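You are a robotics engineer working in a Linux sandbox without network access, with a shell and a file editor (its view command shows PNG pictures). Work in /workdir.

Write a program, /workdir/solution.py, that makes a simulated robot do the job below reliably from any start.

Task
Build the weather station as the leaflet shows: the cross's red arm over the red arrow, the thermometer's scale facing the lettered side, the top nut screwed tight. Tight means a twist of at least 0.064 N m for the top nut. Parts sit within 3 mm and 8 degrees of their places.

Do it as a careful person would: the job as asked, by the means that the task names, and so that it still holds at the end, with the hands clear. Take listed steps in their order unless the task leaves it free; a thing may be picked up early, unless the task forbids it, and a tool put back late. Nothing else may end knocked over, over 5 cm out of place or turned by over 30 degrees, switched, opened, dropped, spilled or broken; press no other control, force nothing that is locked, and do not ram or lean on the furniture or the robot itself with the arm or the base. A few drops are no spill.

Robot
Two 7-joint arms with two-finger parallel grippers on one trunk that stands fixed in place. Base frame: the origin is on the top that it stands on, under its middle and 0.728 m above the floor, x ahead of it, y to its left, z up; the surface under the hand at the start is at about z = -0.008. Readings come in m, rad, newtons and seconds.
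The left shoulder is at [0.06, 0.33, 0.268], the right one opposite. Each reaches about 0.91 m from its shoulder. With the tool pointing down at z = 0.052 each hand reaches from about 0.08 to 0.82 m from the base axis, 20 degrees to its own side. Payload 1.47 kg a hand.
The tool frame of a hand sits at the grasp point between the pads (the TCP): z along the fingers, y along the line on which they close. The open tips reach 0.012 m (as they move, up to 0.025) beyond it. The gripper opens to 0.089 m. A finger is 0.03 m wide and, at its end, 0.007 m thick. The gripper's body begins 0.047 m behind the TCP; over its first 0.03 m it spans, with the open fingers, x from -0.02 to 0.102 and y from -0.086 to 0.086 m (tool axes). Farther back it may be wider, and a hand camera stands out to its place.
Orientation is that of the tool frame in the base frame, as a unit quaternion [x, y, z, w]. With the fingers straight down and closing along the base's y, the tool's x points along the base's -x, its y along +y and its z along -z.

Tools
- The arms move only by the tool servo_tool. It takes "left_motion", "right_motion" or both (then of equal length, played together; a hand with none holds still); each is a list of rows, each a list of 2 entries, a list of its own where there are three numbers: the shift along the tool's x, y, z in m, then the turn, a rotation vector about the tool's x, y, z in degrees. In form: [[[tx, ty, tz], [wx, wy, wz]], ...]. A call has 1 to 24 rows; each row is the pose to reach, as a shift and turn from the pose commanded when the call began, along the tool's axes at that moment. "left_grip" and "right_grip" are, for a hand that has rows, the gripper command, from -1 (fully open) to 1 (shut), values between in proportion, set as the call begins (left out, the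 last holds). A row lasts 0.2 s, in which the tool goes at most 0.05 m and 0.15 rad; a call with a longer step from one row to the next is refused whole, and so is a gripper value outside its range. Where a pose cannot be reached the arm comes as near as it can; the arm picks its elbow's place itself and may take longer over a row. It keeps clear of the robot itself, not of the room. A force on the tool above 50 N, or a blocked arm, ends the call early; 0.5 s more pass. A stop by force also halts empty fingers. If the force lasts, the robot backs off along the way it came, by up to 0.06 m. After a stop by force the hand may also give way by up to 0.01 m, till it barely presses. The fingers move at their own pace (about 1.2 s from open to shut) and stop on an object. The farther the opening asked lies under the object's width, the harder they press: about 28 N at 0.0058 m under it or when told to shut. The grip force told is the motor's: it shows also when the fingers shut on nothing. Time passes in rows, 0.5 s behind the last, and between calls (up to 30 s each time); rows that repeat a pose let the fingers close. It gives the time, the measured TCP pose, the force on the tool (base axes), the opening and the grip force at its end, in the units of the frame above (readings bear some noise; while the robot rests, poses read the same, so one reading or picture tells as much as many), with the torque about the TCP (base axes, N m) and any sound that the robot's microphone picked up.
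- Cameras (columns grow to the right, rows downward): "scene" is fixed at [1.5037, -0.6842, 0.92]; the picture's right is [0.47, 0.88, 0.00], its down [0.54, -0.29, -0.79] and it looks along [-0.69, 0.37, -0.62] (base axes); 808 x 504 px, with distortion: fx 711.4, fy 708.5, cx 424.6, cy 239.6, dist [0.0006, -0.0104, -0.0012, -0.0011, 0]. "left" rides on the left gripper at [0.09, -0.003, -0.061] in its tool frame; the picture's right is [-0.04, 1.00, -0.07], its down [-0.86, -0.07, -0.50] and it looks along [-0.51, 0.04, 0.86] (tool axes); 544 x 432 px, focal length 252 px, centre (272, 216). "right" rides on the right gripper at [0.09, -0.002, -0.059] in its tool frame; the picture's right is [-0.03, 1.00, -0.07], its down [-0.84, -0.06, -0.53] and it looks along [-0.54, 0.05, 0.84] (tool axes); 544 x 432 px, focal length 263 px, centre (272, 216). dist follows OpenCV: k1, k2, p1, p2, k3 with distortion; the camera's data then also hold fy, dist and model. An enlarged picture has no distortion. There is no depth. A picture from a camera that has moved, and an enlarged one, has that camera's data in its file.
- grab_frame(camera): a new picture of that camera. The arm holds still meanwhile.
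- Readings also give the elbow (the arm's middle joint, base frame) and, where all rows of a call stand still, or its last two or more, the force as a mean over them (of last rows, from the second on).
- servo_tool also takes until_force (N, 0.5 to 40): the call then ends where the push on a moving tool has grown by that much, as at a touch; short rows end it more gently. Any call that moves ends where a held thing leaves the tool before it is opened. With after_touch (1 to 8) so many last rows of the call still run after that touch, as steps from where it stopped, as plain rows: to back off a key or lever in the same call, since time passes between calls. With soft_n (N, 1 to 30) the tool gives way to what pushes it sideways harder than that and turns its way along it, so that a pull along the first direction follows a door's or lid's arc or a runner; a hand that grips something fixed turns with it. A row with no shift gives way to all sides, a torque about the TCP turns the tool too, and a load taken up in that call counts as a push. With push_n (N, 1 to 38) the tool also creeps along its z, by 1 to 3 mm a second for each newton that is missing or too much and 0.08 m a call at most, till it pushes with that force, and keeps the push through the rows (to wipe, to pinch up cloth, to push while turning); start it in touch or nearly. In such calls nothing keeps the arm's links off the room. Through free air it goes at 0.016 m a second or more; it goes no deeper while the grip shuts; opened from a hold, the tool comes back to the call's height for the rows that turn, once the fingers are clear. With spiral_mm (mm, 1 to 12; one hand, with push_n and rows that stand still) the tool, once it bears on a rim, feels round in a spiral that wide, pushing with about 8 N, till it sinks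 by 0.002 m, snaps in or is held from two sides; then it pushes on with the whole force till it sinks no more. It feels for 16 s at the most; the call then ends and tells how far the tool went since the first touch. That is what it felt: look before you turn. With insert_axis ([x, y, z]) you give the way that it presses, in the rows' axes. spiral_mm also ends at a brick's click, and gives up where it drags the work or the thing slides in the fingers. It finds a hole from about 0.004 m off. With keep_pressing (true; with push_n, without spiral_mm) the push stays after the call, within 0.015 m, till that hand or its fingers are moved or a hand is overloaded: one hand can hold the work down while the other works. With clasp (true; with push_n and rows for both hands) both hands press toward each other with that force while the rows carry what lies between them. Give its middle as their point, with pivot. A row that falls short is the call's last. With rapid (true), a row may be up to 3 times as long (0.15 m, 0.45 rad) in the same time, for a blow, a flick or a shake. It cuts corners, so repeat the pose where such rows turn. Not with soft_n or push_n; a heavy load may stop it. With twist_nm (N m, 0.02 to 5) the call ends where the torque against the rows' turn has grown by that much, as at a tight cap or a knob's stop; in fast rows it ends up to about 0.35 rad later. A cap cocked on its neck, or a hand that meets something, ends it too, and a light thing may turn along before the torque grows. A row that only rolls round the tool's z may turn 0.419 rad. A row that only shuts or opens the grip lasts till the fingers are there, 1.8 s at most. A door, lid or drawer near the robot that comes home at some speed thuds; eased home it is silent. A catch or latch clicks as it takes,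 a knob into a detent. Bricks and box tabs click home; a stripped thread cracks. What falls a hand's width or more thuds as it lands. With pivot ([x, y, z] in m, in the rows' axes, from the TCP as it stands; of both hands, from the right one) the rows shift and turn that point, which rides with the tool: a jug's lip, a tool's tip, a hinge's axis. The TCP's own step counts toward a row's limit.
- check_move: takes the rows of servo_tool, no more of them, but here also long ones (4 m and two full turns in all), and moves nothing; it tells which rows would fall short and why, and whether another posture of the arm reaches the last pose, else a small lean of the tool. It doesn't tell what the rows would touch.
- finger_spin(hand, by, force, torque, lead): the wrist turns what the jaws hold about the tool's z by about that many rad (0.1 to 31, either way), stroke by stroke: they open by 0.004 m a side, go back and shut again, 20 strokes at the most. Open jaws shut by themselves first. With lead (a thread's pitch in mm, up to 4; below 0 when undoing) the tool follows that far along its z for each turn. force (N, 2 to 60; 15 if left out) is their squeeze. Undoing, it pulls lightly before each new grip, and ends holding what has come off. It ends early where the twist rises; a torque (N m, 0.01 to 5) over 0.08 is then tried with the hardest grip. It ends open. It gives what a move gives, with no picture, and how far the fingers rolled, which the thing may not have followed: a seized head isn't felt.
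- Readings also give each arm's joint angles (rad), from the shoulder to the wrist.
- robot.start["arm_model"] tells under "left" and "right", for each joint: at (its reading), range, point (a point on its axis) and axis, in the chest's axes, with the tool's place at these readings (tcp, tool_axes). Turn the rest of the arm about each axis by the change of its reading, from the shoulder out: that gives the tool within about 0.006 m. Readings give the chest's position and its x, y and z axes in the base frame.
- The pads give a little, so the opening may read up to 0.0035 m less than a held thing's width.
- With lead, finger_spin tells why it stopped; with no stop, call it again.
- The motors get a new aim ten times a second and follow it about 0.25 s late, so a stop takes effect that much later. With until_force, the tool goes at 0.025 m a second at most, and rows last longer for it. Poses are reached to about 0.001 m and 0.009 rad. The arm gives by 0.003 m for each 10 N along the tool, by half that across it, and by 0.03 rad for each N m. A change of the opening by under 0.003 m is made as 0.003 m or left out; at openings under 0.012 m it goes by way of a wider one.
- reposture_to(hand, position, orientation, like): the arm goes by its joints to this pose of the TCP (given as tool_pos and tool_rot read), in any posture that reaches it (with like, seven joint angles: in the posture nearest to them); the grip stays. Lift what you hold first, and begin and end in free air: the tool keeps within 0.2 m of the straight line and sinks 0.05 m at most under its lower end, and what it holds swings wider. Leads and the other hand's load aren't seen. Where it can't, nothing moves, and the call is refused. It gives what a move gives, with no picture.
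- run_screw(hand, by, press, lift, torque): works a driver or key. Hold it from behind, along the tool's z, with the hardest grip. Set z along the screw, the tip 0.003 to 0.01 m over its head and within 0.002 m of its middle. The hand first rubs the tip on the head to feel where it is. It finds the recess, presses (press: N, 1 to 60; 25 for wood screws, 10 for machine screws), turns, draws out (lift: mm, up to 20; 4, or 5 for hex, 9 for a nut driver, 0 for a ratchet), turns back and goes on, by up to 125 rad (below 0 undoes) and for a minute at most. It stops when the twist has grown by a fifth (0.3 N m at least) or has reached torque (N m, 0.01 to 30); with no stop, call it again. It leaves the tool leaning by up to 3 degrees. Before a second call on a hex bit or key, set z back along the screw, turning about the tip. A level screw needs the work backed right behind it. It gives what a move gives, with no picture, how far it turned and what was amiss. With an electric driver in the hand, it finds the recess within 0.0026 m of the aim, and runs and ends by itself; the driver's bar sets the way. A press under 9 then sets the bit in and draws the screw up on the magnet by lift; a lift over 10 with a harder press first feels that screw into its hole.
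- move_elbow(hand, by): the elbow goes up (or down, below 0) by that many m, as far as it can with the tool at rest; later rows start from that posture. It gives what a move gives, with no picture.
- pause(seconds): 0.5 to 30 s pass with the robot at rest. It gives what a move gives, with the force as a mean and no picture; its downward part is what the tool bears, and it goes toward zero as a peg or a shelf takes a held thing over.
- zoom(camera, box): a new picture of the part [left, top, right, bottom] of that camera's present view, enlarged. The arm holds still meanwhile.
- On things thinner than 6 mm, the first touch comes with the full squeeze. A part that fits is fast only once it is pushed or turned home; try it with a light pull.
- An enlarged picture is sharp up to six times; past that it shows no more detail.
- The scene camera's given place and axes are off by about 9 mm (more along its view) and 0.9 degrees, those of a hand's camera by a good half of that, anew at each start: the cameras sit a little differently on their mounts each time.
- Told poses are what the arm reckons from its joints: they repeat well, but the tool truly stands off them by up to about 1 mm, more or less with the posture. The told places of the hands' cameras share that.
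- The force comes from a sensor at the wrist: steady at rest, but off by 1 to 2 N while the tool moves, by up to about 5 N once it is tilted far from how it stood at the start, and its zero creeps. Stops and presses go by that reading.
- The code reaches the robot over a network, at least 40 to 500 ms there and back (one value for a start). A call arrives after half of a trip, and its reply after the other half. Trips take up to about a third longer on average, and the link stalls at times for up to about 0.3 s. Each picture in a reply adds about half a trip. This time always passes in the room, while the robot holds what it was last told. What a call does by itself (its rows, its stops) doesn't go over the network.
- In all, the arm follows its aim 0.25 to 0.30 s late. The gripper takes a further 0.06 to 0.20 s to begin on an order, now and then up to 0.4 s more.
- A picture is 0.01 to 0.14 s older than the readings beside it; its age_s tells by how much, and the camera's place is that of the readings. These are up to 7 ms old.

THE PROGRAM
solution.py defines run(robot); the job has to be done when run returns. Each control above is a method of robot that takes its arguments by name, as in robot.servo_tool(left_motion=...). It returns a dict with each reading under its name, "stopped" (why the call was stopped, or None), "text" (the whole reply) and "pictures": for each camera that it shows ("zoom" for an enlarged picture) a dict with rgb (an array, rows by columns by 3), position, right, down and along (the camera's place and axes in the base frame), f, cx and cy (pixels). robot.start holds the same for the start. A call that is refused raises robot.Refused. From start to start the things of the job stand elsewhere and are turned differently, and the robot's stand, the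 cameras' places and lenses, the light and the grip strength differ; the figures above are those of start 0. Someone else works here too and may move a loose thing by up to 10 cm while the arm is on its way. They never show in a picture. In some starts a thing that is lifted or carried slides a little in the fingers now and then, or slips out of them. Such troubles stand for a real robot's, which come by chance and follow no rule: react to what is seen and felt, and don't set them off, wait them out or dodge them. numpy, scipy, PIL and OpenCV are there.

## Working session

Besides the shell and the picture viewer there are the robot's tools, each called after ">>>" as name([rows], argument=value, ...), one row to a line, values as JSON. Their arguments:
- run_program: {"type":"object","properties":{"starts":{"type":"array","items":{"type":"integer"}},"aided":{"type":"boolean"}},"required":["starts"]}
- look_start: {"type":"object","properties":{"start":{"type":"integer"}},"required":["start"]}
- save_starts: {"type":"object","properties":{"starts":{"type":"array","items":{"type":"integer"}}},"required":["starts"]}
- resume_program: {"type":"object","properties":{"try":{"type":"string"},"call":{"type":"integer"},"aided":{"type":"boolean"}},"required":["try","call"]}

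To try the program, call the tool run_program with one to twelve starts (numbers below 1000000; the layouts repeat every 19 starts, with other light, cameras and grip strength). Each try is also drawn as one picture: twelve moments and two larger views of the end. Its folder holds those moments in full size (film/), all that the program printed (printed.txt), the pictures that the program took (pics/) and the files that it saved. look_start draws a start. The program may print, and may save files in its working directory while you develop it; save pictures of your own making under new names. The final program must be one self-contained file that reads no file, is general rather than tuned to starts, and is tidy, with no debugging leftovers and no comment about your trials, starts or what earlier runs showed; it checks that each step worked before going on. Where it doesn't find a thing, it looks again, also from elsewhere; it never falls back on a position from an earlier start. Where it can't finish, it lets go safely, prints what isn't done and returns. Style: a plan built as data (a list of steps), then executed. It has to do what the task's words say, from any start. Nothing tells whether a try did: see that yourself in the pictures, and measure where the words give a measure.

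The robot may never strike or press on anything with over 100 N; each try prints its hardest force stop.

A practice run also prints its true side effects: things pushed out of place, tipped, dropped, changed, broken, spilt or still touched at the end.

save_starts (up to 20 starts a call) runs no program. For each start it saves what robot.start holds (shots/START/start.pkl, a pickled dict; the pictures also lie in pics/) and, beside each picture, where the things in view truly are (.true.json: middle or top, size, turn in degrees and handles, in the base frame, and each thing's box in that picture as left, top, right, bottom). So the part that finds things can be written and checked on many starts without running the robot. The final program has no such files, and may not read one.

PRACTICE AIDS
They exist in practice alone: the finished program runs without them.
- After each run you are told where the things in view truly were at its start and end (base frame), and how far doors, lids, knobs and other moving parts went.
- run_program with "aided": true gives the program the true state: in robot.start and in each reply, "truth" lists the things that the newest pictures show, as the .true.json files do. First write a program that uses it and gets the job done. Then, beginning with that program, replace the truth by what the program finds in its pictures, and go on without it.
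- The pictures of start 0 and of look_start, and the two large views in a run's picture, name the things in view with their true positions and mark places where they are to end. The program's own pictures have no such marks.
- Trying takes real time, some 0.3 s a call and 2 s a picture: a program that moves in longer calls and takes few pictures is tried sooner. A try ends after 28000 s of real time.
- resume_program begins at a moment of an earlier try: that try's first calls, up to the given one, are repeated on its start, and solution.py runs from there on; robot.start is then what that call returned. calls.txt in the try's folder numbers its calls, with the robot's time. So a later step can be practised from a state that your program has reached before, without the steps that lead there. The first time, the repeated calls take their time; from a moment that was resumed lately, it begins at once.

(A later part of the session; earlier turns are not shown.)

```bash
cd /workdir && cat src/30_vision.py src/40_arm.py
```

```text
# ---------------------------------------------------------------------------
# Seeing: colours propose a place, a shape's outline locks on, its edges are fitted.
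# A "body" is a (shape, pose) pair.
# ---------------------------------------------------------------------------

# Hue range in degrees and least saturation, with the work board taken as neutral grey.
HUES = {"red": (-18, 20, 0.45), "orange": (3, 29, 0.55), "amber": (19, 43, 0.5), "yellow": (30, 60, 0.52),
        "green": (75, 160, 0.2), "blue": (195, 245, 0.3)}
DIRECTIONS = 8


def ramp(values, low, high):
    return np.clip((values - low) / (high - low), 0, 1)


def by_score(item):
    return item[0]


@dataclass
class Camera:
    name: str
    picture: dict
    correction: np.ndarray = field(default_factory=lambda: np.eye(4))
    grey: np.ndarray = None


@dataclass
class View:
    """A picture without distortion. `told` is the camera's pose as the robot gives it."""
    rgb: np.ndarray
    camera: Camera
    told: np.ndarray
    focal: np.ndarray
    centre: np.ndarray
    limbs: list = field(default_factory=list)

    @classmethod
    def of(cls, picture, camera, limbs=()):
        told = shift(picture["position"])
        left, _, right = np.linalg.svd(np.column_stack([picture[axis] for axis in ("right", "down", "along")]))
        told[:3, :3] = left @ right
        return cls(picture["rgb"], camera, told, np.full(2, float(picture["f"])),
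                   np.array([picture["cx"], picture["cy"]]) - 0.5, list(limbs))

    @property
    def eye(self):
        return self.told @ self.camera.correction

    @property
    def size(self):
        return np.array(self.rgb.shape[1::-1])

    def project(self, points):
        seen = (points - origin(self.eye)) @ self.eye[:3, :3]
        return self.centre + self.focal * seen[..., :2] / np.maximum(seen[..., 2:], 1e-3)

    def lands(self, pixel, height):
        """Where the ray through a pixel meets the level plane at this height."""
        ray = self.eye[:3, :3] @ np.append((pixel - self.centre) / self.focal, 1)
        return origin(self.eye) + ray * (height - origin(self.eye)[2]) / ray[2]

    def grain(self, point):
        """The metres that one pixel covers at a point."""
        return max((point - origin(self.eye)) @ self.eye[:3, 2], 0.02) / self.focal[0]

    def holds(self, pixels, border=1):
        return ((pixels >= border) & (pixels <= self.size - 1 - border)).all(-1)

    def shows(self, points, bodies, border=1):
        seen = self.holds(self.project(points), border)
        for shape, pose in bodies:
            seen[seen] = ~shape.hides(pose, origin(self.eye), points[seen])
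        for shape, pose in self.limbs:
            seen[seen] = ~shape.hides(pose, origin(self.eye), points[seen], 0.7 * MM)
        return seen

    def patch(self, points, border, grain):
        """The part round some points, no finer than the grain, with a border in metres."""
        pixels, own = self.project(points), self.grain(points.mean(0))
        low = np.clip(np.floor(pixels.min(0) - border / own), 0, self.size - 16).astype(int)
        high = np.clip(np.ceil(pixels.max(0) + border / own), low + 16, self.size).astype(int)
        size = np.maximum(np.round((high - low) * min(own / grain, 1)), 4).astype(int)
        rgb = cv2.resize(self.rgb[low[1]:high[1], low[0]:high[0]].astype(np.float32), tuple(size),
                         interpolation=cv2.INTER_AREA)
        scale = size / (high - low)
        return replace(self, rgb=rgb, focal=self.focal * scale, centre=(self.centre - low + 0.5) * scale - 0.5)

    @cached_property
    def tone(self):
        return np.log(self.rgb.astype(np.float32) + 25)

    @cached_property
    def hsv(self):
        grey = self.camera.grey if self.camera.grey is not None else np.full(3, 100)
        return cv2.cvtColor((self.rgb / grey).astype(np.float32), cv2.COLOR_RGB2HSV)

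    def likeness(self, colour):
        """For each pixel, from 0 to 1, how well it has the named colour."""
        if colour == "striped":
            tone = cv2.GaussianBlur(self.tone[..., 0], (0, 0), 0.7)
            return ramp(cv2.morphologyEx(tone, cv2.MORPH_BLACKHAT, np.ones((5, 5))), 0.04, 0.12)
        hue, saturation, value = np.moveaxis(self.hsv, -1, 0)
        if colour == "black":
            return ramp(value, 0.72, 0.5) * ramp(saturation * value, 0.25, 0.15)
        if colour == "white":
            return ramp(value, 0.8, 1.2) * ramp(saturation, 0.35, 0.2)
        low, high, vivid = HUES[colour]
        off = abs(wrap(hue - (low + high) / 2)) - (high - low) / 2
        return ramp(off, 4, -3) * ramp(saturation, vivid - 0.1, vivid + 0.08) * ramp(value, 0.15, 0.3)

    @cached_property
    def contours(self):
        """For each direction a map of the edges across it, then for each a map of the dark lines."""
        tone = cv2.GaussianBlur(self.tone, (0, 0), 0.6)
        du, dv = (cv2.Sobel(tone, -1, i, 1 - i, scale=1 / 8) for i in (1, 0))
        duu, duv, dvv = (cv2.Sobel(tone[..., 0], -1, i, 2 - i, scale=1 / 4) for i in (2, 1, 0))
        angles = np.arange(DIRECTIONS) * np.pi / DIRECTIONS
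        turns = np.column_stack([np.cos(angles), np.sin(angles)]).astype(np.float32)
        edges = np.array([norm(c * du + s * dv, axis=-1) for c, s in turns])
        lines = np.array([c * c * duu + 2 * c * s * duv + s * s * dvv for c, s in turns])
        maps = [ramp(layers - 1.5 * abs(np.roll(layers, DIRECTIONS // 2, 0)), 0.005, full)
                for layers, full in ((edges, 0.06), (lines, 0.04))]
        return np.array([cv2.GaussianBlur(0.7 * cv2.dilate(layer, np.ones((3, 3))) + 0.3 * layer, (0, 0), 0.6)
                         for layer in np.concatenate(maps)])


def outline(shape, pose, view, bodies):
    """The shape's visible edge points: their indices, their pixels and the edges' normals there."""
    sight = unit(apply_one(inv(pose), origin(view.eye)) - shape.edge)
    left, right = (shape.left * sight).sum(1), (shape.right * sight).sum(1)
    facing = np.where(shape.kind == CURVE, left * right < 0, np.maximum(left, right) > 0.1)
    index = np.flatnonzero(facing & (abs((shape.along * sight).sum(1)) < 0.96))
    index = index[view.shows(apply(pose, shape.edge[index]), [(shape, pose), *bodies])]
    pixels = view.project(apply(pose, shape.edge[index]))
    along = unit(view.project(apply(pose, shape.edge[index] + shape.along[index] * 1e-4)) - pixels)
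    return index, pixels, along[:, ::-1] * (1, -1)


def visible_skin(shape, pose, view, bodies):
    """The indices of the shape's visible surface points, and how squarely each is seen."""
    facing = (shape.normal * unit(apply_one(inv(pose), origin(view.eye)) - shape.skin)).sum(1)
    index = np.flatnonzero(facing > 0.15)
    index = index[view.shows(apply(pose, shape.skin[index]), [(shape, pose), *bodies])]
    return index, facing[index]


def lock_on(shape, guesses, view, bodies, span, grain):
    """Slides each guessed pose over the picture by up to the span. Gives (score, pose), best first."""
    patch = view.patch(apply(np.array(guesses), shape.corners).reshape(-1, 3), span + 6 * grain, grain)
    steps = round(span / patch.grain(apply_one(guesses[0], shape.middle)))
    colours = sorted(set(shape.colour) - {""})
    layers = np.concatenate([patch.contours] + [patch.likeness(colour)[None] for colour in colours])
    windows = np.lib.stride_tricks.sliding_window_view(
        np.pad(layers, ((0, 0), (steps, steps), (steps, steps))), (2 * steps + 1,) * 2, (1, 2))

    def mean(layer, pixels, weights):
        u, v = np.round(pixels).astype(int).T
        return np.tensordot(weights / (weights.sum() + 3), windows[layer, v, u], 1)

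    found = []
    for pose in guesses:
        index, pixels, normals = outline(shape, pose, patch, bodies)
        direction = np.round(np.arctan2(normals[:, 1], normals[:, 0]) * DIRECTIONS / np.pi).astype(int)
        score = mean(direction % DIRECTIONS + DIRECTIONS * (shape.kind[index] == LINE), pixels, np.ones(len(index)))
        if colours:
            index, facing = visible_skin(shape, pose, patch, bodies)
            pixels = patch.project(apply(pose, shape.skin[index]))
            shares = [mean(2 * DIRECTIONS + i, pixels[shape.colour[index] == colour], facing[shape.colour[index] == colour])
                      for i, colour in enumerate(colours) if (shape.colour[index] == colour).any()]
            score = np.sqrt(score * np.mean(shares or [0], axis=0))
        v, u = np.unravel_index(score.argmax(), score.shape)
        middle = apply_one(pose, shape.middle)
        moved = patch.lands(patch.project(middle) + (u - steps, v - steps), middle[2])
        found.append((float(score.max()), shift(moved - middle) @ pose))
    return sorted(found, key=by_score, reverse=True)


def agreement(shape, pose, view, bodies):
    """From 0 to 1, how well the picture shows the shape at just this pose."""
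    return lock_on(shape, [pose], view, bodies, 0, max(0.4 * MM, shape.radius / 150))[0][0]


def match_edges(shape, pose, view, bodies, reach):
    """Looks across each visible edge, up to the reach, for its counterpart in the picture."""
    patch = view.patch(apply(pose, shape.corners), 3 * reach, reach / 5)
    grain = patch.grain(apply_one(pose, shape.middle))
    index, pixels, normals = outline(shape, pose, patch, bodies)
    if len(index) < 6:
        return None
    steps = max(round(2 * reach / grain), 3)
    offsets = np.arange(-steps - 5, steps + 6) / 2
    across = pixels[:, None] + normals[:, None] * offsets[:, None]
    profile = 0
    for side in (-1, 0, 1):
        spots = (across + side * normals[:, None, ::-1] * (1, -1)).astype(np.float32)
        profile = profile + cv2.remap(patch.tone, spots, None, cv2.INTER_LINEAR, borderMode=cv2.BORDER_REPLICATE) / 3
    edge = norm(gaussian_filter1d(profile, 1.6, axis=1, order=1), axis=2)
    line = 2 * gaussian_filter1d(profile[..., 0], 2.2, axis=1, order=2)
    response = np.where((shape.kind[index] == LINE)[:, None], line, edge)
    before, here, after = response[:, 4:-6], response[:, 5:-5], response[:, 6:-4]
    peaks = np.where((here > before) & (here >= after) & (here > 0), here, 0)
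    best = (np.sqrt(peaks) * np.exp(-0.8 * (offsets[5:-5] / offsets[-6]) ** 2)).argmax(1)
    before, here, after, peak = (a[np.arange(len(index)), best] for a in (before, here, after, peaks))
    offset = offsets[5 + best] + np.clip(0.25 * (before - after) / np.minimum(before - 2 * here + after, -1e-9), -1, 1)
    weight = ramp(peak, 0.003, 0.02) * patch.holds(pixels, steps / 2 + 2)
    return patch, shape.edge[index], pixels + normals * offset[:, None], normals * grain, weight


def fit(shape, views, place, count, bodies, reaches, trust=15, poses=None):
    """Finds the numbers x, each of unit spread, for which place(x, view) lays the shape on its edges.
    A view weighs as much as `trust` edge points. The poses tell where each view shows the shape."""
    x = np.zeros(count)
    poses = poses or [place(x, view) for view in views]
    for reach in reaches:
        matches = [(view, match) for view, pose in zip(views, poses)
                   if (match := match_edges(shape, pose, view, bodies, reach))]
        if not matches:
            break

        def misses(trial):
            return np.concatenate([((patch.project(apply(place(trial, view), points)) - pixels) * normals).sum(1)
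                                   for view, (patch, points, pixels, normals, _) in matches])

        noise = np.concatenate([np.maximum(0.12 * MM, 0.5 * norm(match[3], axis=1)) for _, match in matches])
        weights = np.concatenate([match[4] * min(1, trust / len(match[4])) for _, match in matches]) / noise ** 2
        miss = misses(x)
        slopes = np.column_stack([(misses(x + 1e-3 * step) - miss) / 1e-3 for step in np.eye(count)])
        step = np.zeros(count)
        for scale in (3, 0.6, 0.4, 0.25, 0.15, 0.15):
            robust = weights / (1 + ((miss + slopes @ step) / np.maximum(scale * reach, noise)) ** 2)
            step = -np.linalg.solve(slopes.T * robust @ slopes + np.eye(count), slopes.T * robust @ miss + x)
        x = x + step
        poses = [place(x, view) for view in views]
    return x


def refine(shape, guess, views, bodies, spread, reaches, axes=None, seen_at=None):
    """Fits a pose near the guess. The spread allows three shifts (m) and three turns (degrees)
    along and about the given axes, else those of the base frame through the shape's middle."""
    axes = shift(apply_one(guess, shape.middle)) if axes is None else axes
    spread = np.append(spread[:3], np.radians(spread[3:]))
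    within = inv(axes) @ guess

    def place(x, _=None):
        return axes @ nudge(x * spread) @ within

    return place(fit(shape, views, place, 6, bodies, reaches, poses=None if seen_at is None else [seen_at] * len(views)))


def blobs(view, colour, radius, height, centre, extent):
    """Points at this height, within the extent of the centre, that show a spot of the colour; best first."""
    pitch = max(2 * MM, radius / 6)
    line = np.arange(-extent, extent, pitch)
    grid = np.dstack([*np.meshgrid(line + centre[0], line + centre[1]), np.full((len(line),) * 2, height)])
    grain = view.grain(np.append(centre[:2], height))
    patch = view.patch(grid[::4, ::4].reshape(-1, 3), 0.02, 0.6 * MM if colour == "striped" else max(grain, MM))
    likeness = cv2.blur(patch.likeness(colour), (3, 3))
    plan = cv2.remap(likeness, patch.project(grid).astype(np.float32), None, cv2.INTER_LINEAR)
    spots = cv2.GaussianBlur(plan, (0, 0), 0.6 * radius / pitch) - 0.6 * cv2.GaussianBlur(plan, (0, 0), 2 * radius / pitch)
    peaks = (spots == maximum_filter(spots, round(2 * radius / pitch))) & (spots > 0.03)
    return grid[peaks][np.argsort(-spots[peaks])]


# ---------------------------------------------------------------------------
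# The arms: gripper geometry, kinematics and moves.
# ---------------------------------------------------------------------------

FULL_OPENING = 0.0888
AMPLE = 0.04
DOWNWARD = turn(X, 180)


class Trouble(Exception):
    """Something did not work out; the step can be tried again."""


def tip_reach(opening):
    """How far the finger tips stand beyond the TCP."""
    return np.sqrt(0.055 ** 2 - (opening / 2 - 0.009) ** 2) - 0.030


def gripper_boxes(opening):
    """The gripper's half with y >= 0, as boxes of (x, y, z) ranges in the tool frame."""
    half, tip = opening / 2 / MM, tip_reach(opening) / MM
    return MM * np.array([
        [(-16, 16), (half, half + 7), (tip - 42, tip)],
        [(-8, 8), (half + 7, half + 12), (tip - 42, tip - 8)],
        [(-15, 15), (half, half + 20), (tip - 55, tip - 42)],
        [(-15, 15), (min(half, 20), min(half + 48, 86)), (-80, tip - 55)],
        [(-20, 28), (0, 50), (-80, -47)],
        [(-37, 37), (0, 50), (-160, -80)],
        [(-56, -30), (0, 16), (-120, -80)],
        [(28, 110), (0, 14), (-100, -63)]])


@lru_cache(maxsize=None)
def gripper_shape(opening):
    """The gripper as far as it can stand in a camera's way."""
    return Shape([("", block(*box / MM) * (1, side, 1)) for box in gripper_boxes(opening)[:6] for side in (-1, 1)])


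@dataclass
class Balls:
    """The links of an arm as far as they stand in a camera's way."""
    balls: np.ndarray

    def hides(self, pose, eye, points, swell):
        rays, centres = points - eye, apply(pose, self.balls[:, :3]) - eye
        share = np.clip(rays @ centres.T / (rays ** 2).sum(1, keepdims=True), 0, 1)
        return (norm(share[..., None] * rays[:, None] - centres, axis=2) < self.balls[:, 3] + swell).any(1)


def box_gaps(tools, boxes, balls):
    """For each tool pose, the least distance from its boxes, mirrored in y, to the balls (x, y, z, radius)."""
    low, high = boxes[..., 0].min(0) - AMPLE, boxes[..., 1].max(0) + AMPLE
    middles, halves = boxes.mean(2), np.ptp(boxes, axis=2) / 2
    bounds = apply(tools, block((low[0], high[0]), (-high[1], high[1]), (low[2], high[2]))).reshape(-1, 3)
    balls = balls[((balls[:, :3] + balls[:, 3:] > bounds.min(0)) & (balls[:, :3] - balls[:, 3:] < bounds.max(0))).all(1)]
    centres, radii = balls[:, :3].T.copy(), balls[:, 3]
    gaps = np.full(len(tools), AMPLE)
    for i, tool in enumerate(tools):
        points = tool[:3, :3].T @ (centres - origin(tool)[:, None])
        points[1] = abs(points[1])
        near = ((points + radii > low[:, None]) & (points - radii < high[:, None])).all(0)
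        if near.any():
            outside = abs(points[:, None, near] - middles.T[..., None]) - halves.T[..., None]
            distance = np.sqrt((np.maximum(outside, 0) ** 2).sum(0)) + np.minimum(outside.max(0), 0)
            gaps[i] = min(AMPLE, (distance.min(0) - radii[near]).min())
    return gaps


def as_balls(points, radius=0.0):
    return np.column_stack([points, np.full(len(points), radius)])


class Link:
    """The robot's controls, with its newest readings."""

    def __init__(self, robot):
        self.robot, self.readings = robot, dict(robot.start)

    def call(self, control, **arguments):
        try:
            reply = getattr(self.robot, control)(**arguments)
        except self.robot.Refused as refusal:
            raise Trouble(f"{control} was refused: {refusal}") from refusal
        self.readings.update(reply)
        return reply


class Arm:
    def __init__(self, link, side):
        self.link, self.side = link, side
        start = link.readings
        model, chest = start["arm_model"][side], shift(start["chest position"])
        chest[:3, :3] = np.transpose(start["chest axes"])
        self.at, self.limits = np.array(model["at"]), np.array(model["range"])
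        self.pivots, self.axes = apply(chest, model["point"]), unit(np.array(model["axis"]) @ chest[:3, :3].T)
        self.model_tool = chest @ shift(model["tcp"])
        self.model_tool[:3, :3] = chest[:3, :3] @ np.transpose(model["tool_axes"])
        self.shoulder = self.pivots[0]
        self.roll_sense = -np.sign(self.axes[6] @ self.model_tool[:3, 2])
        self.rest = self.from_polar((0, 0.28, 0.42, 0, 0, 0))
        self.column = np.array([(*self.shoulder[:2], z, radius) for z, radius in (
            (0, 0.068), (0.05, 0.052), (0.09, 0.052), (0.13, 0.052), (0.17, 0.056), (0.22, 0.07), (0.268, 0.085))])
        self.at_rest = np.vstack([self.column, self.link_balls(self.postures(self.rest[None])[0])[0]])
        self.camera = Camera(side, start["pictures"][side])
        self.mount = inv(self.tool) @ View.of(self.camera.picture, self.camera).told
        self.board = None
        self.load, self.held = None, None

    @property
    def tool(self):
        pose = shift(self.link.readings[f"{self.side}_tool_pos"])
        pose[:3, :3] = Rotation.from_quat(self.link.readings[f"{self.side}_tool_rot"]).as_matrix()
        return pose

    @property
    def opening(self):
        return self.link.readings[f"{self.side}_grip_width"]

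    @property
    def joints(self):
        return np.array(self.link.readings[f"{self.side}_joint angles"])

    def chain(self, joints):
        """For a stack of joint angles: the tool poses, and each joint's pivot and axis."""
        pose = np.eye(4)
        pivots, axes = [], []
        for pivot, axis, angle in zip(self.pivots, self.axes, (joints - self.at).T):
            pose = pose @ shift(pivot) @ twist(np.multiply.outer(angle, axis)) @ shift(-pivot)
            pivots.append(apply_one(pose, pivot))
            axes.append(pose[:, :3, :3] @ axis)
        return pose @ self.model_tool, np.stack(pivots, 1), np.stack(axes, 1)

    def postures(self, tools):
        """Elbow-up joint angles for a stack of tool poses, and their ease:
        how far they are from stretch and joint limits, where 0 is at a limit and 1 is fit for work."""
        polar = self.to_polar(tools)
        joints = np.tile([0, 0.2, 0, 1.6, 0, 1.2, 0], (len(tools), 1))
        joints[:, 0] = np.radians(polar[:, 0]) * np.sign(self.axes[0, 2])
        joints[:, 6] = np.radians(polar[:, 3]) * self.roll_sense
        free = [0, 1, 3, 4, 5, 6]
        for _ in range(12):
            reached, pivots, axes = self.chain(joints)
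            error = np.hstack([origin(tools) - origin(reached), 0.3 * rotvec_of(tools @ inv(reached))])
            slopes = np.concatenate([np.cross(axes, origin(reached)[:, None] - pivots), 0.3 * axes], 2)[:, free]
            step = np.linalg.solve(slopes @ slopes.transpose(0, 2, 1) + 1e-4 * np.eye(6), slopes @ error[..., None])[..., 0]
            joints[:, free] += step / np.maximum(1, abs(step).max(1, keepdims=True) / 0.5)
        ease = np.min([(0.645 - norm(pivots[:, 5] - self.shoulder, axis=1)) / 0.012,
                       np.minimum(joints - self.limits[:, 0], self.limits[:, 1] - joints).min(1) / 0.25,
                       (1.6 - abs(joints[:, 4])) / 0.3, (joints[:, 5] + 0.25) / 0.25], axis=0)
        return joints, np.where(norm(error, axis=1) < 0.002, ease, -1)

    def link_balls(self, joints):
        """Balls (x, y, z, radius) that fill the upper arm, the forearm and the wrist."""
        tools, pivots, axes = self.chain(joints)
        forearm = unit(pivots[:, 5] - pivots[:, 3])
        knots = [pivots[:, 1], pivots[:, 2], pivots[:, 3], pivots[:, 3] + 0.14 * forearm, pivots[:, 5],
                 apply_one(tools, (0, 0, -0.247)), apply_one(tools, (0, 0, -0.16))]
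        balls = [np.column_stack([a + share * (b - a), np.full(len(a), radius)])
                 for a, b, count, radius in zip(knots, knots[1:], (5, 1, 3, 4, 2, 3), (0.055, 0.06, 0.06, 0.05, 0.05, 0.042))
                 for share in np.arange(1, count + 1) / count]
        return np.stack(balls, 1)

    def to_polar(self, tools):
        """Tool poses as bearing and distance from the shoulder, height, roll and two leans (degrees, m)."""
        offset = origin(tools) - self.shoulder
        bearing = heading(offset)
        local = turn(Z, -bearing) @ tools
        axis = np.cross(-Z, local[..., :3, 2])
        tilt = unit(axis) * np.arccos(np.clip(-local[..., 2:3, 2], -1, 1))
        roll = heading((twist(-tilt) @ local)[..., :3, 0])
        return np.stack([bearing, norm(offset[..., :2], axis=-1), origin(tools)[..., 2], roll,
                         *np.moveaxis(np.degrees(tilt[..., :2]), -1, 0)], -1)

    def from_polar(self, polar):
        bearing, distance, height, roll, *tilt = np.moveaxis(np.asarray(polar, float), -1, 0)
        level = 0 * height
        return (shift(self.shoulder * (1, 1, 0)) @ turn(Z, bearing) @ shift(np.stack([distance, level, height], -1))
                @ twist(np.radians(np.stack([*tilt, level], -1))) @ turn(Z, roll) @ DOWNWARD)

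    def swing(self, goal, height, distance):
        """Poses round the shoulder from the tool's own to the goal, crossing at this height and distance."""
        start, end = self.to_polar(self.tool), self.to_polar(goal)
        start[3] += 360 * np.round((np.degrees(self.joints[6]) * self.roll_sense - start[3]) / 360)
        corners = np.array([start, start, end, end])
        corners[1:3, 1] = np.minimum(corners[1:3, 1], distance)
        corners[1:3, 2] = np.maximum(corners[1:3, 2], height)
        dense = self.from_polar(np.concatenate([np.linspace(a, b, 200) for a, b in zip(corners, corners[1:])]))
        steps = inv(dense[:-1]) @ dense[1:]
        rows = np.cumsum(np.maximum(norm(origin(steps), axis=1) / 0.03, norm(rotvec_of(steps), axis=1) / 0.11))
        return dense[1 + np.searchsorted(rows, np.linspace(0, rows[-1], int(rows[-1]) + 2)[1:] - 1e-9)]

    def servo(self, poses, opening=None, **options):
        """Takes the tool through the poses, one for each row. Gives the reason for a stop, or None."""
        steps = inv(self.tool) @ np.asarray(poses)
        rows = [[origin(step).tolist(), np.degrees(rotvec_of(step)).tolist()] for step in steps]
        options[f"{self.side}_motion"] = rows
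        if opening is not None:
            options[f"{self.side}_grip"] = float(np.clip(1 - 2 * opening / FULL_OPENING, -1, 1))
        return self.link.call("servo_tool", **options)["stopped"]

    def follow(self, poses):
        """Moves through free air, and comes to rest at the last pose."""
        for part in np.array_split(poses, -(-len(poses) // 20)):
            stopped = self.servo([*part, part[-1], part[-1]])
            if stopped or norm(origin(self.tool) - origin(part[-1])) > 8 * MM:
                raise Trouble(f"the {self.side} arm did not get through: {stopped}")

    def line(self, goal, stride):
        """Poses from the tool's own straight to the goal, a stride apart at most."""
        between = inv(self.tool) @ goal
        count = int(max(norm(origin(between)) / stride, norm(rotvec_of(between)) / 0.1)) + 1
        return blend(self.tool, goal, np.arange(1, count + 1) / count)

    def glide(self, goal, stride=0.02):
        self.follow(self.line(goal, stride))

    def trim(self, position):
        """Works the tool to a position close by, through the stickiness of the joints."""
        for _ in range(3):
            if norm(position - origin(self.tool)) > 0.35 * MM:
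                self.servo([shift(position - origin(self.tool)) @ self.tool] * 2)

    def feel(self, goal, force, stride=1.5 * MM):
        """Goes straight for the goal until something pushes back. Tells whether it was stopped."""
        poses = self.line(goal, stride)
        return any(self.servo(part, until_force=force) for part in np.array_split(poses, -(-len(poses) // 24)))

    def approach(self, goal):
        """Goes gently to a goal among things, where nothing should be in the way."""
        if self.feel(goal, 5, 4 * MM):
            raise Trouble(f"the {self.side} hand met something")

    def set_opening(self, opening):
        self.servo([self.tool], opening)

    def grips(self, width):
        return abs(self.opening - width + MM) < 3 * MM and self.link.readings[f"{self.side}_gripper_force"] > 4
```

```bash
cd /workdir && cat src/50_plan.py src/60_site.py src/70_eyes.py
```

```text
# ---------------------------------------------------------------------------
# The kit and the plan. Lengths are in millimetres and angles in degrees here.
# ---------------------------------------------------------------------------

ANY_WAY = tuple(range(0, 360, 15))
SQUARE = (0, 90, 180, 270)


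@dataclass(frozen=True, eq=False)
class Kind:
    shape: Shape
    spot: tuple = None          # colour, point and radius of the patch that gives it away in a picture
    period: int = 360           # the turn after which it looks the same; 0 if it is round
    rests: tuple = (0,)         # the turns about its x in which it can lie
    width: float = 0            # between the pads
    pinch: float = 0            # the height on its axis at which the pads take it
    depth: float = 0            # how far the finger tips reach past that
    squeeze: float = 8          # how far under the width the jaws are told to go
    headings: tuple = ANY_WAY   # the directions that the tool's x may have on it
    offsets: tuple = (0, -8, 8)  # where its axis may lie along the pads
    play: float = 0.3           # how far it may lean where it stands
    holder: Shape = None        # the block that it comes in

    @cached_property
    def packed(self):
        return self.shape + self.holder if self.holder else self.shape

    @cached_property
    def grasps(self):
        """Tool poses in the thing's frame, and what each costs for being leant or off centre; cheapest first."""
        direction, tilt, offset = np.array(list(itertools.product(self.headings, range(-60, 61, 10), self.offsets))).T
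        back = self.depth * MM - tip_reach(self.width * MM)
        tools = (shift(Z * self.pinch * MM) @ turn(Z, direction) @ turn(Y, tilt) @ DOWNWARD
                 @ shift(np.outer(offset * MM, X) + back * Z))
        costs = 0.15 * abs(tilt) + 0.2 * abs(offset)
        fits = box_gaps(tools, gripper_boxes((self.width + 4) * MM), as_balls(self.shape.cloud)) > MM
        order = np.argsort(costs[fits], kind="stable")
        return tools[fits][order], costs[fits][order]


@dataclass(frozen=True)
class Step:
    part: str
    onto: str                   # the thing that takes the part; the figures are in its frame
    seat: tuple                 # where the part's foot ends
    entry: float                # the height at which its foot first meets that thing
    turns: tuple = ANY_WAY      # how the part may be turned against the base
    slides: bool = False        # it may be let go short of its seat, and slides home
    screwed: bool = False

    @property
    def way(self):
        """The metres from the entry to the seat."""
        return (self.entry - self.seat[2]) * MM


FIXTURES = {
    "base": Kind(BASE, ("green", (0, 0, 0), 50)),
    "board": Kind(BOARD),
    "leaflet": Kind(LEAFLET, ("green", (120, -72, 44), 35)),
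}

SPACERS = Kind(SPACER, ("black", (0, 0, 8), 9), 0, (0, 90), width=18, pinch=12, depth=5)

# Large things come first, so that they are known when small ones of their colour are sought.
PARTS = {
    "thermometer": Kind(THERMOMETER, ("amber", (0, 0, 10), 22), 180, width=8, pinch=79, depth=11,
                        headings=(0, 180), play=1.5, holder=THERMOMETER_HOLDER),
    "mast": Kind(MAST, ("amber", (0, 0, 10), 25), 90, width=8, pinch=130, depth=25, play=1.5, holder=MAST_HOLDER),
    "funnel": Kind(FUNNEL, ("blue", (0, 0, 22), 25), 0, (0, 60, 180), width=54.8, pinch=26, depth=7, squeeze=6),
    "rotor": Kind(ROTOR, ("yellow", (0, 0, 12), 12), 120, width=24, pinch=12, depth=6,
                  headings=tuple(range(0, 360, 60)), offsets=(-12, -9, -6, 6, 9, 12)),
    "vane": Kind(VANE, ("red", (0, 0, 10), 12), width=24, pinch=11, depth=5, headings=(-15, 0, 15, 165, 180, 195)),
    "cross": Kind(CROSS, ("red", (0, 48, 4), 9), width=26, pinch=13, depth=4, headings=SQUARE, offsets=(0, -6, 6)),
    "tube": Kind(TUBE, ("striped", (0, 0, 42), 20), 0, (0, 90), width=40, pinch=63, depth=13, squeeze=6),
    "nut": Kind(NUT, ("blue", (0, 0, 10), 13), 0, width=25.5, pinch=10, depth=5),
    "lower spacer": SPACERS,
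    "upper spacer": SPACERS,
}

# The base's y points along the red arrow. So does the cross's red arm, and the thermometer's scale is on its -y.
PLAN = [
    Step("mast", "base", (0, 0, -18), 0, SQUARE),
    Step("cross", "mast", (0, 0, 60), 150, (0,), slides=True),
    Step("lower spacer", "mast", (0, 0, 76), 150, slides=True),
    Step("vane", "mast", (0, 0, 92), 150, slides=True),
    Step("upper spacer", "mast", (0, 0, 108), 150, slides=True),
    Step("rotor", "mast", (0, 0, 124), 150, slides=True),
    Step("nut", "mast", (0, 0, 142), 150, screwed=True),
    Step("tube", "base", (-105, 0, -18), 0),
    Step("funnel", "tube", (0, 0, 65), 75),
    Step("thermometer", "base", (105, 0, -18), 0, (0,)),
]

NUT_TORQUE = 0.1    # N m
THREAD_PITCH = 1.25


# ---------------------------------------------------------------------------
# The site: where things are believed to be, and where an arm has room among them.
# ---------------------------------------------------------------------------

BASE_HEIGHT, BOARD_HEIGHT = 28 * MM, 9 * MM
TRUNK = np.array([(0, 0, 0.02, 0.065), (-0.02, 0, 0.09, 0.07)] + [(-0.01, 0, z, 0.04) for z in np.arange(0.15, 0.9, 0.04)])
STANDOFF, HOVER = 0.08, 0.03
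SEEN, SURE = 0.5, 0.72


@dataclass(eq=False)
class Thing:
    name: str
    kind: Kind
    pose: np.ndarray = None
    fitted: bool = False
    poor_grasps: list = field(default_factory=list)

    @property
    def shape(self):
        return self.kind.shape

    @property
    def middle(self):
        return apply_one(self.pose, self.shape.middle)

    @property
    def corners(self):
        return apply(self.pose, self.shape.corners)


class Site:
    def __init__(self, arms):
        self.arms = arms
        self.things = {name: Thing(name, kind) for name, kind in {**FIXTURES, **PARTS}.items()}

    @property
    def base(self):
        return self.things["base"].pose

    def known(self, *but):
        return [thing for thing in self.things.values() if thing.pose is not None and thing not in but]

    def bodies(self, *but):
        return [(thing.shape, thing.pose) for thing in self.known(self.things["board"], *but)]

    def outside(self, name, points):
        """How far points lie outside the footprint of the base or the board; below 0 inside."""
        shape, pose = self.things[name].shape, self.things[name].pose
        local = apply(inv(pose), np.reshape(points, (-1, 3))) - shape.middle
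        return (abs(local) - np.ptp(shape.corners, axis=0) / 2)[:, :2].max(1).reshape(np.shape(points)[:-1])

    def ground(self, points, margin=0.0):
        """The height of the base, the board or the table under each point."""
        return (origin(self.base)[2] - BASE_HEIGHT * (self.outside("base", points) > margin)
                - BOARD_HEIGHT * (self.outside("board", points) > margin))

    def floor(self, points):
        """The height that a hand keeps above: that of the ground, plus the tallest thing not yet found."""
        missing = [np.ptp(thing.shape.corners[:, 2]) for thing in self.things.values() if thing.pose is None]
        return self.ground(points, 2 * MM) + max(missing, default=0)

    def rebase(self, board):
        """Moves all beliefs along with the board to its better known pose. Gives that move."""
        move = board @ inv(self.things["board"].pose)
        for thing in self.known():
            thing.pose = move @ thing.pose
        return move

    def obstacles(self, arm, *but):
        clouds = [as_balls(apply(thing.pose, thing.shape.cloud), 0.012 * (thing.name == "leaflet"))
                  for thing in self.known(self.things["board"], *but)]
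        return np.vstack([TRUNK, *clouds] + [other.at_rest for other in self.arms if other is not arm])

    def room(self, arm, tools, boxes, balls, least_ease=0):
        """For each tool pose: the arm's ease, the gap round the gripper and the gap round the links."""
        joints, ease = arm.postures(tools)
        hand_gap, link_gap = np.zeros((2, len(tools)))
        live = ease >= least_ease
        if live.any():
            corners = np.vstack([block(*box) * (1, side, 1) for box in boxes for side in (-1, 1)])
            corners = apply(tools[live], corners)
            hand_gap[live] = np.minimum(box_gaps(tools[live], boxes, np.vstack([balls, arm.column])),
                                        (corners[..., 2] - self.floor(corners)).min(1))
            links = arm.link_balls(joints[live])
            tall = balls[balls[:, 2] + balls[:, 3] > links[..., 2].min() - 0.11]
            tall = tall[np.unique(np.round(tall / 0.015), axis=0, return_index=True)[1]]
            gaps = cdist(links.reshape(-1, 4)[:, :3], tall[:, :3]) - tall[:, 3]
            link_gap[live] = (gaps.min(1).reshape(links.shape[:2]) - links[..., 3]).min(1)
        return ease, hand_gap, link_gap

    def effort(self, arm, stations, opening, balls):
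        """What it costs to pass through the stations (stacks of tool poses); infinite where it is not safe."""
        cost = np.zeros(len(stations[0]))
        for tools in stations:
            live = np.isfinite(cost)
            if live.any():
                ease, hand_gap, link_gap = self.room(arm, tools[live], gripper_boxes(opening), balls, 1)
                strain = 2 * ramp(ease, 4, 1) ** 2 + 4 * ramp(hand_gap, 5 * MM, MM) + 4 * ramp(link_gap, 0.04, 0.005)
                safe = (ease >= 1) & (hand_gap > 1.5 * MM) & (link_gap > 0.005)
                cost[live] = np.where(safe, np.maximum(cost[live], strain), np.inf)
        return cost

    def pick_effort(self, arm, thing, grasps, opening):
        tools = thing.pose @ grasps
        stations = [tools, tools @ shift(-STANDOFF * Z), tools @ shift(-0.025 * Z), shift(0.05 * Z) @ tools]
        cost = self.effort(arm, stations, opening, self.obstacles(arm))
        for poor in thing.poor_grasps:
            cost += 3 * (abs(tools[:, :3, 1] @ poor[:3, 1]) > 0.9)
        for i in np.flatnonzero(np.isfinite(cost)):
            cost[i] += 4 * self.hidden_share(thing, stations[1][i] @ arm.mount)
        return cost

    def put_effort(self, arm, thing, grasp, goals, rise):
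        tools = goals @ grasp
        stations = [tools, shift(rise * Z) @ tools, shift(0.025 * Z) @ tools]
        return self.effort(arm, stations, (thing.kind.width + 12) * MM, self.obstacles(arm, thing))

    def hidden_share(self, thing, eye):
        points = apply(thing.pose, thing.shape.skin[::50])
        near = [other for other in self.known(thing, self.things["board"])
                if norm(other.middle - thing.middle) < other.shape.radius + 0.12]
        return np.mean(np.any([other.shape.hides(other.pose, origin(eye), points) for other in near], axis=0))

    def plan_transfer(self, thing, goals, goal_costs, rise, upright=False):
        """The cheapest (arm, grasp, opening) that takes the thing to one of the goals, or None."""
        grasps, grasp_costs = thing.kind.grasps
        best, least = None, np.inf
        arms = sorted(self.arms, key=lambda arm: norm(arm.shoulder - thing.middle))
        for level in np.unique(grasp_costs[:1] if upright else grasp_costs):
            group = grasps[grasp_costs == level]
            for arm, (spare, narrow) in itertools.product(arms, ((18, 0), (10, 1))):
                if level + narrow >= least:
                    continue
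                opening = (thing.kind.width + spare) * MM
                costs = level + narrow + self.pick_effort(arm, thing, group, opening)
                for i in np.argsort(costs)[:2 if len(goals) > 20 else 8]:
                    if costs[i] < least:
                        total = costs[i] + (goal_costs + self.put_effort(arm, thing, group[i], goals, rise)).min()
                        if total < least:
                            best, least = (arm, group[i], opening), total - 0.3
        return best

    def ways_in(self, step):
        """The poses in which the step's part may end, the heights above them to let go at, and the costs."""
        socket = self.things[step.onto].pose
        turns, lifts = np.array(list(itertools.product(step.turns, (0, 4, 8, 11) if step.slides else (0,)))).T
        seats = socket @ shift(np.multiply(step.seat, MM)) @ turn(Z, turns + heading(self.base[:3, 0]) - heading(socket[:3, 0]))
        return seats, lifts * MM, 0.1 * lifts

    def way_out(self, thing):
        """How far a thing has to go straight up to be free of what it stands in or on."""
        tops = [other.corners[:, 2].max() for other in self.known(thing)
                if other.fitted and norm((origin(other.pose) - origin(thing.pose))[:2]) < 0.02]
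        return max([0.04] + [top - thing.corners[:, 2].min() + 0.02 for top in tops])

    def free_places(self, thing, near):
        """Upright poses on bare board from which an arm can go on to the base, and their costs."""
        grid = apply(self.base, block(np.arange(-0.36, 0.37, 0.02), np.arange(-0.15, 0.12, 0.02), [-BASE_HEIGHT]))
        radius = norm(thing.shape.corners[:, :2], axis=1).max()
        taken = np.vstack([apply(other.pose, other.shape.cloud) for other in self.known(thing, self.things["board"])])
        space = np.minimum(cdist(grid[:, :2], taken[:, :2]).min(1) - radius, 0.02 - self.outside("board", grid))
        reach = np.min([np.maximum(abs(norm((grid - arm.shoulder)[:, :2], axis=1) - 0.48),
                                   norm((origin(self.base) - arm.shoulder)[:2]) - 0.52) for arm in self.arms], axis=0)
        costs = 3 * ramp(space, 0.07, 0.02) + 3 * norm(grid - near, axis=1) + 100 * ((space < 0.02) | (reach > 0.17))
        chosen = []
        for i in np.argsort(costs):
            if costs[i] < 100 and len(chosen) < 5 and all(norm(grid[i] - grid[j]) > 0.08 for j in chosen):
                chosen.append(i)
        turns = turn(Z, np.arange(0, 360, 30))
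        return (shift(grid[chosen])[:, None] @ turns).reshape(-1, 4, 4), np.repeat(costs[chosen], len(turns))

    def lookouts(self, arm, point, distance):
        """Tool poses in free air from which the arm's camera looks at the point, from this far or farther."""
        direction, pitch, bank = np.array(list(itertools.product(range(0, 360, 30), (0, -20, 20), (0, -15, 15)))).T
        for farther in (0, 0.06, 0.12, 0.2, 0.3):
            tools = (shift(point) @ turn(Z, direction) @ DOWNWARD @ turn(Y, pitch) @ turn(X, bank)
                     @ shift(-apply_one(arm.mount, (distance + farther) * unit(np.array([0, -0.15, 1])))))
            ease, hand_gap, link_gap = self.room(arm, tools, gripper_boxes(FULL_OPENING), self.obstacles(arm), 2)
            tools = tools[(ease >= 2) & (np.minimum(hand_gap, link_gap) >= 0.035)]
            if len(tools) >= 8:
                return tools
        raise Trouble(f"the {arm.side} arm has no place to look from")

    def varied_lookouts(self, arm, point, count):
        """Some lookouts that differ as much as they can, in the order of the wrist's roll."""
        tools = self.lookouts(arm, point, 0.28)
        apart = cdist(*[tools[:, :3, :3].reshape(-1, 9)] * 2)
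        chosen = [apart.sum(1).argmin()]
        while len(chosen) < count:
            chosen.append(apart[chosen].min(0).argmax())
        return sorted(tools[chosen], key=lambda tool: arm.to_polar(tool)[3])

    def best_lookout(self, arm, thing):
        tools = self.lookouts(arm, thing.middle, 0.2 + thing.shape.radius)
        polar = arm.to_polar(tools)
        costs = 0.01 * norm(polar[:, 4:], axis=1) + 0.002 * abs(polar[:, 3] - arm.to_polar(arm.tool)[3])
        return tools[np.argmin(costs + [4 * self.hidden_share(thing, tool @ arm.mount) for tool in tools])]

    def route(self, arm, goal):
        """The lowest way for the tool to the goal that keeps well clear of everything."""
        boxes = gripper_boxes(arm.opening)
        if arm.load:
            load = apply(arm.held, arm.load.shape.corners)
            load[:, 1] = abs(load[:, 1])
            boxes = np.vstack([boxes, [np.column_stack([load.min(0) * (1, 0, 1), load.max(0)])]])
        balls = self.obstacles(arm, arm.load)
        ends = np.array([arm.tool, goal])
        _, hand_ends, link_ends = self.room(arm, ends, boxes, balls, -1)
        farthest = arm.to_polar(ends)[:, 1].max()
        best, least = None, 0.012
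        for height in np.arange(origin(ends)[:, 2].min(), 0.52, 0.035):
            for distance in [1] + [d for d in (0.58, 0.45) if d < farthest]:
                path = arm.swing(goal, height, distance)
                if arm.postures(path)[1][len(path) // 8:].min() <= 0:
                    continue
                _, hand_gap, link_gap = self.room(arm, path, boxes, balls, -1)
                away = 0.15 * cdist(origin(path), origin(ends))
                lack = max((np.minimum((hand_ends + away).min(1) - 3 * MM, 0.025) - hand_gap).max(),
                           (np.minimum((link_ends + away).min(1) - 3 * MM, 0.03) - link_gap).max())
                if lack <= 0:
                    return path
                if lack < least and min(hand_gap.min(), link_gap.min()) > 0:
                    best, least = path, lack
        if best is None:
            raise Trouble(f"there is no clear way for the {arm.side} arm")
        return best

    def laid(self, shape, pose, point, view):
        """The pose moved along the sight of one of the shape's points until it stands on the ground."""
        pixel, attitude = view.project(apply_one(pose, point)), shift(-origin(pose)) @ pose
        above = apply_one(attitude, point)[2] - apply(attitude, shape.corners)[:, 2].min()
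        for _ in range(2):
            level = 0 if self.base is None else self.ground(apply_one(pose, shape.middle * Z))
            pose = shift(view.lands(pixel, level + above) - apply_one(attitude, point)) @ attitude
        return pose

    def search(self, thing, view, centre, extent):
        """Looks through a view for the thing, within the extent of the centre.
        Gives (agreement, pose) for each likely place, best first."""
        kind = thing.kind
        shape = kind.shape if f"{thing.name} holder" in self.things else kind.packed
        colour, anchor, radius = kind.spot[0], np.array(kind.spot[1]) * MM, kind.spot[2] * MM
        bodies = self.bodies(thing)

        def astray(points):
            if thing.name in FIXTURES:
                return 0
            return np.maximum(self.outside("board", points) - 0.08, 0)

        def examine(spot, rest):
            period = kind.period if rest % 180 == 0 else 360
            grain = max(shape.radius / 32 * (period > 0), 0.7 * MM)
            guesses = shift(spot) @ turn(Z, np.arange(0, period or 1, 6)) @ turn(X, rest) @ shift(-anchor)
            score, pose = lock_on(shape, [self.laid(shape, guess, anchor, view) for guess in guesses],
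                                  view, bodies, 1.6 * radius, grain)[0]
            if score < 0.8 * SEEN:
                return 0, pose
            pose = refine(shape, self.laid(shape, pose, shape.middle, view), [view], bodies,
                          (0.01, 0.01, 0.0005, 0.3, 0.3, 5 * (period > 0)), (3 * grain, 1.5 * grain, max(grain / 2, MM)))
            middle = apply_one(pose, shape.middle)
            if not view.shows(middle[None], bodies)[0] or view.shows(apply(pose, shape.skin), bodies).mean() < 0.5:
                return 0, pose
            return agreement(shape, pose, view, bodies) - 0.03 * (rest != 0) - 0.5 * astray(middle), pose

        spots = blobs(view, colour, radius, centre[2] + anchor[2] - shape.corners[:, 2].min(), centre, extent)
        spots = spots[view.shows(spots, bodies) & (astray(spots) < 0.17)]
        found = []
        for spot in spots[:8]:
            found.append(max((examine(spot, rest) for rest in kind.rests), key=by_score))
            if found[-1][0] > SURE and not shape.clear:
                break
        return sorted((item for item in found if item[0] > SEEN), key=by_score, reverse=True)


# ---------------------------------------------------------------------------
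# The eyes: taking pictures, and correcting beliefs by them.
# ---------------------------------------------------------------------------

FINE = (3 * MM, 1.5 * MM, 0.8 * MM, 0.6 * MM)


class Eyes:
    def __init__(self, link, site):
        self.link, self.site = link, site
        self.scene = Camera("scene", link.readings["pictures"]["scene"])

    def outlook(self, camera):
        """The camera's whole view as it stands now, but with no new picture."""
        view = View.of(camera.picture, camera)
        for arm in self.site.arms:
            view.limbs.append((gripper_shape(round(arm.opening, 3)), arm.tool))
            if arm.camera is camera:
                view.told = arm.tool @ arm.mount
            else:
                view.limbs.append((Balls(arm.link_balls(arm.joints[None])[0]), np.eye(4)))
        return view

    def zoom(self, whole, low, high):
        box = np.round(np.clip([low, high], 0, whole.size)).astype(int).ravel().tolist()
        picture = self.link.call("zoom", camera=whole.camera.name, box=box)["pictures"]["zoom"]
        return View.of(picture, whole.camera, whole.limbs)

    def look(self, camera, points, border):
        """A new picture of some points, with a border in metres."""
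        whole = self.outlook(camera)
        pixels, margin = whole.project(points), border / whole.grain(points.mean(0))
        low, high = np.clip([pixels.min(0) - margin, pixels.max(0) + margin], 0, whole.size)
        size = whole.size * np.clip(((high - low) / whole.size).max(), 1 / 6, 1)
        low = np.clip((low + high - size) / 2, 0, whole.size - size)
        return self.zoom(whole, low, low + size)

    def panorama(self, camera, tiles):
        """A new picture of the camera's whole view, put together from tiles x tiles enlarged ones."""
        whole = self.outlook(camera)
        wide = replace(whole, rgb=np.zeros((*whole.size[::-1] * tiles, 3), np.uint8),
                       focal=whole.focal * tiles, centre=(whole.centre + 0.5) * tiles - 0.5)
        for cell in np.ndindex(tiles, tiles):
            low = whole.size * cell / tiles
            tile = self.zoom(whole, low - whole.size / 130, low + whole.size * (1 / tiles + 1 / 130))
            scale = wide.focal / tile.focal
            cv2.warpAffine(tile.rgb, np.column_stack([np.diag(scale), wide.centre - scale * tile.centre]),
                           tuple(wide.size), wide.rgb, cv2.INTER_LINEAR, cv2.BORDER_TRANSPARENT)
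            wide.told = tile.told
        return wide

    def calibrate(self, views, shape, camera_spread, base_spread):
        """Corrects the views' camera by the base, which is level. Gives the base's pose.
        The spreads are a shift (m) and a turn (degrees) each."""
        base, bodies = self.site.base, self.site.bodies(self.site.things["base"])
        spread = np.repeat([camera_spread[0], np.radians(camera_spread[1]), base_spread[0], 0, np.radians(base_spread[1])],
                           (3, 3, 3, 2, 1))
        poses = []
        for view in views:
            score, pose = lock_on(BASE, list(base @ turn(Z, np.arange(-3, 4))), view, bodies, 0.04, 2 * MM)[0]
            if score < 0.3:
                raise Trouble(f"the {view.camera.name} camera does not show the base")
            poses.append(refine(shape, pose, [view], bodies, (0.01, 0.01, 0.01, 1, 1, 1), (8 * MM, 4 * MM, 2 * MM)))

        def place(x, view):
            return view.eye @ inv(view.told @ nudge(x[:6] * spread[:6])) @ base @ nudge(x[6:] * spread[6:])

        x = fit(shape, views, place, 12, bodies, (2 * MM, 2 * MM, 1.5 * MM, MM), 100, poses) * spread
        camera, base = views[0].camera, base @ nudge(x[6:])
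        camera.correction = nudge(x[:6])
        samples = []
        for view in views:
            points = apply(base, BOARD.skin[BOARD.normal[:, 2] > 0.9])
            u, v = np.round(view.project(points[view.shows(points, [(BASE, base)])])).astype(int).T
            samples.append(view.rgb[v, u])
        camera.grey = np.median(np.vstack(samples), axis=0)
        return base

    def track(self, thing, guess, views, span):
        """Follows a loose thing that lies within the span of the guess in the last view.
        It is taken to rest flat on the ground unless it clearly doesn't. Gives (agreement, pose)."""
        shape, view, bodies = thing.shape, views[-1], self.site.bodies(thing)
        about = shift(apply_one(guess, shape.middle))
        turning = thing.kind.period > 0 or 10 < lean(guess) < 170
        guesses = about @ turn(Z, np.arange(-12, 13, 4) if turning else [0]) @ inv(about) @ guess
        free = lock_on(shape, list(guesses), view, bodies, span, max(shape.radius / 60, 0.6 * MM))[0][1]
        free = refine(shape, free, [view], bodies, (0.01, 0.01, 0.004, 3, 3, 5 * turning), FINE[:2])
        free = refine(shape, free, views, bodies, (0.005, 0.005, 0.005, 6, 6, 3 * turning), FINE)
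        flat = self.site.laid(thing.kind.packed if lean(free) < 20 else shape, levelled(free, shape.middle), shape.middle, view)
        flat = refine(shape, flat, views, bodies, (0.005, 0.005, 0.0004, *[thing.kind.play] * 2, 3 * turning), FINE)
        return max((agreement(shape, flat, view, bodies), flat), (agreement(shape, free, view, bodies) - 0.04, free), key=by_score)

    def track_seated(self, thing, seat, view, pivot):
        """Follows a part that should be in its seat, but may stick above it. Gives (agreement, pose)."""
        shape, bodies = thing.shape, self.site.bodies(thing)
        guesses = seat @ turn(Z, np.arange(-12, 13, 4) if thing.kind.period else [0])
        pose = lock_on(shape, list(guesses), view, bodies, 0.012, max(shape.radius / 60, 0.6 * MM))[0][1]
        pose = refine(shape, seat, [view], bodies, (0.0005, 0.0005, 0.005, 1, 1, 8 * (thing.kind.period > 0)), FINE, pivot, pose)
        return agreement(shape, pose, view, bodies), pose

    def track_load(self, arm, views):
        """Finds how the arm's load sits between the pads. Gives (agreement, pose in the tool's frame)."""
        shape, view = arm.load.shape, views[0]
        tool = view.told @ inv(arm.mount)
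        guess = tool @ arm.held
        axes = tool @ shift(apply_one(arm.held, Z * arm.load.kind.pinch * MM))
        slides = np.array(list(itertools.product(np.arange(-15, 7, 3) * MM, range(-20, 21, 4))))
        guesses = shift(np.outer(slides[:, 0], Z)) @ axes @ turn(Y, slides[:, 1]) @ inv(axes) @ guess
        slid = [pose for _, pose in lock_on(shape, list(guesses), view, [], 0.012, 0.6 * MM)[:3]]
        found = []
        for pose, handicap in [(guess, 0)] + [(pose, 0.03) for pose in slid]:
            pose = refine(shape, pose, views, [], (0.002, 0.001, 0.002, 1, 2, 2), FINE, axes)
            found.append((agreement(shape, pose, view, []) - handicap, inv(tool) @ pose))
        return max(found, key=by_score)

    def track_socket(self, thing, views):
        """Corrects the pose of the base, or of a thing that stands in it with a little play."""
        tilt = 0.1 if thing.name == "base" else 1.5
        spread = (0.001, 0.001, 0.0004, tilt, tilt, 2 * tilt * (thing.kind.period > 0))
        return refine(thing.shape, thing.pose, views, self.site.bodies(thing), spread, (5 * MM, *FINE), thing.pose)

    def scale_side(self, thermometer, view):
        """1 if the thermometer's scale is on its -y as believed, -1 if on its +y, 0 if the view doesn't tell."""
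        facing = unit(apply_one(inv(thermometer.pose), origin(view.eye)) - THERMOMETER.middle)[1]
        face = apply(thermometer.pose, block(range(-8, 9, 2), [4 * np.sign(facing)], range(35, 76, 4)) * MM)
        face = face[view.shows(face, self.site.bodies(thermometer))]
        if abs(facing) < 0.25 or len(face) < 40:
            return 0
        u, v = np.round(view.project(face)).astype(int).T
        plain = view.likeness("orange")[v, u].mean()
        return int(np.sign(facing)) * (int(plain > 0.6) - int(plain < 0.25))
```

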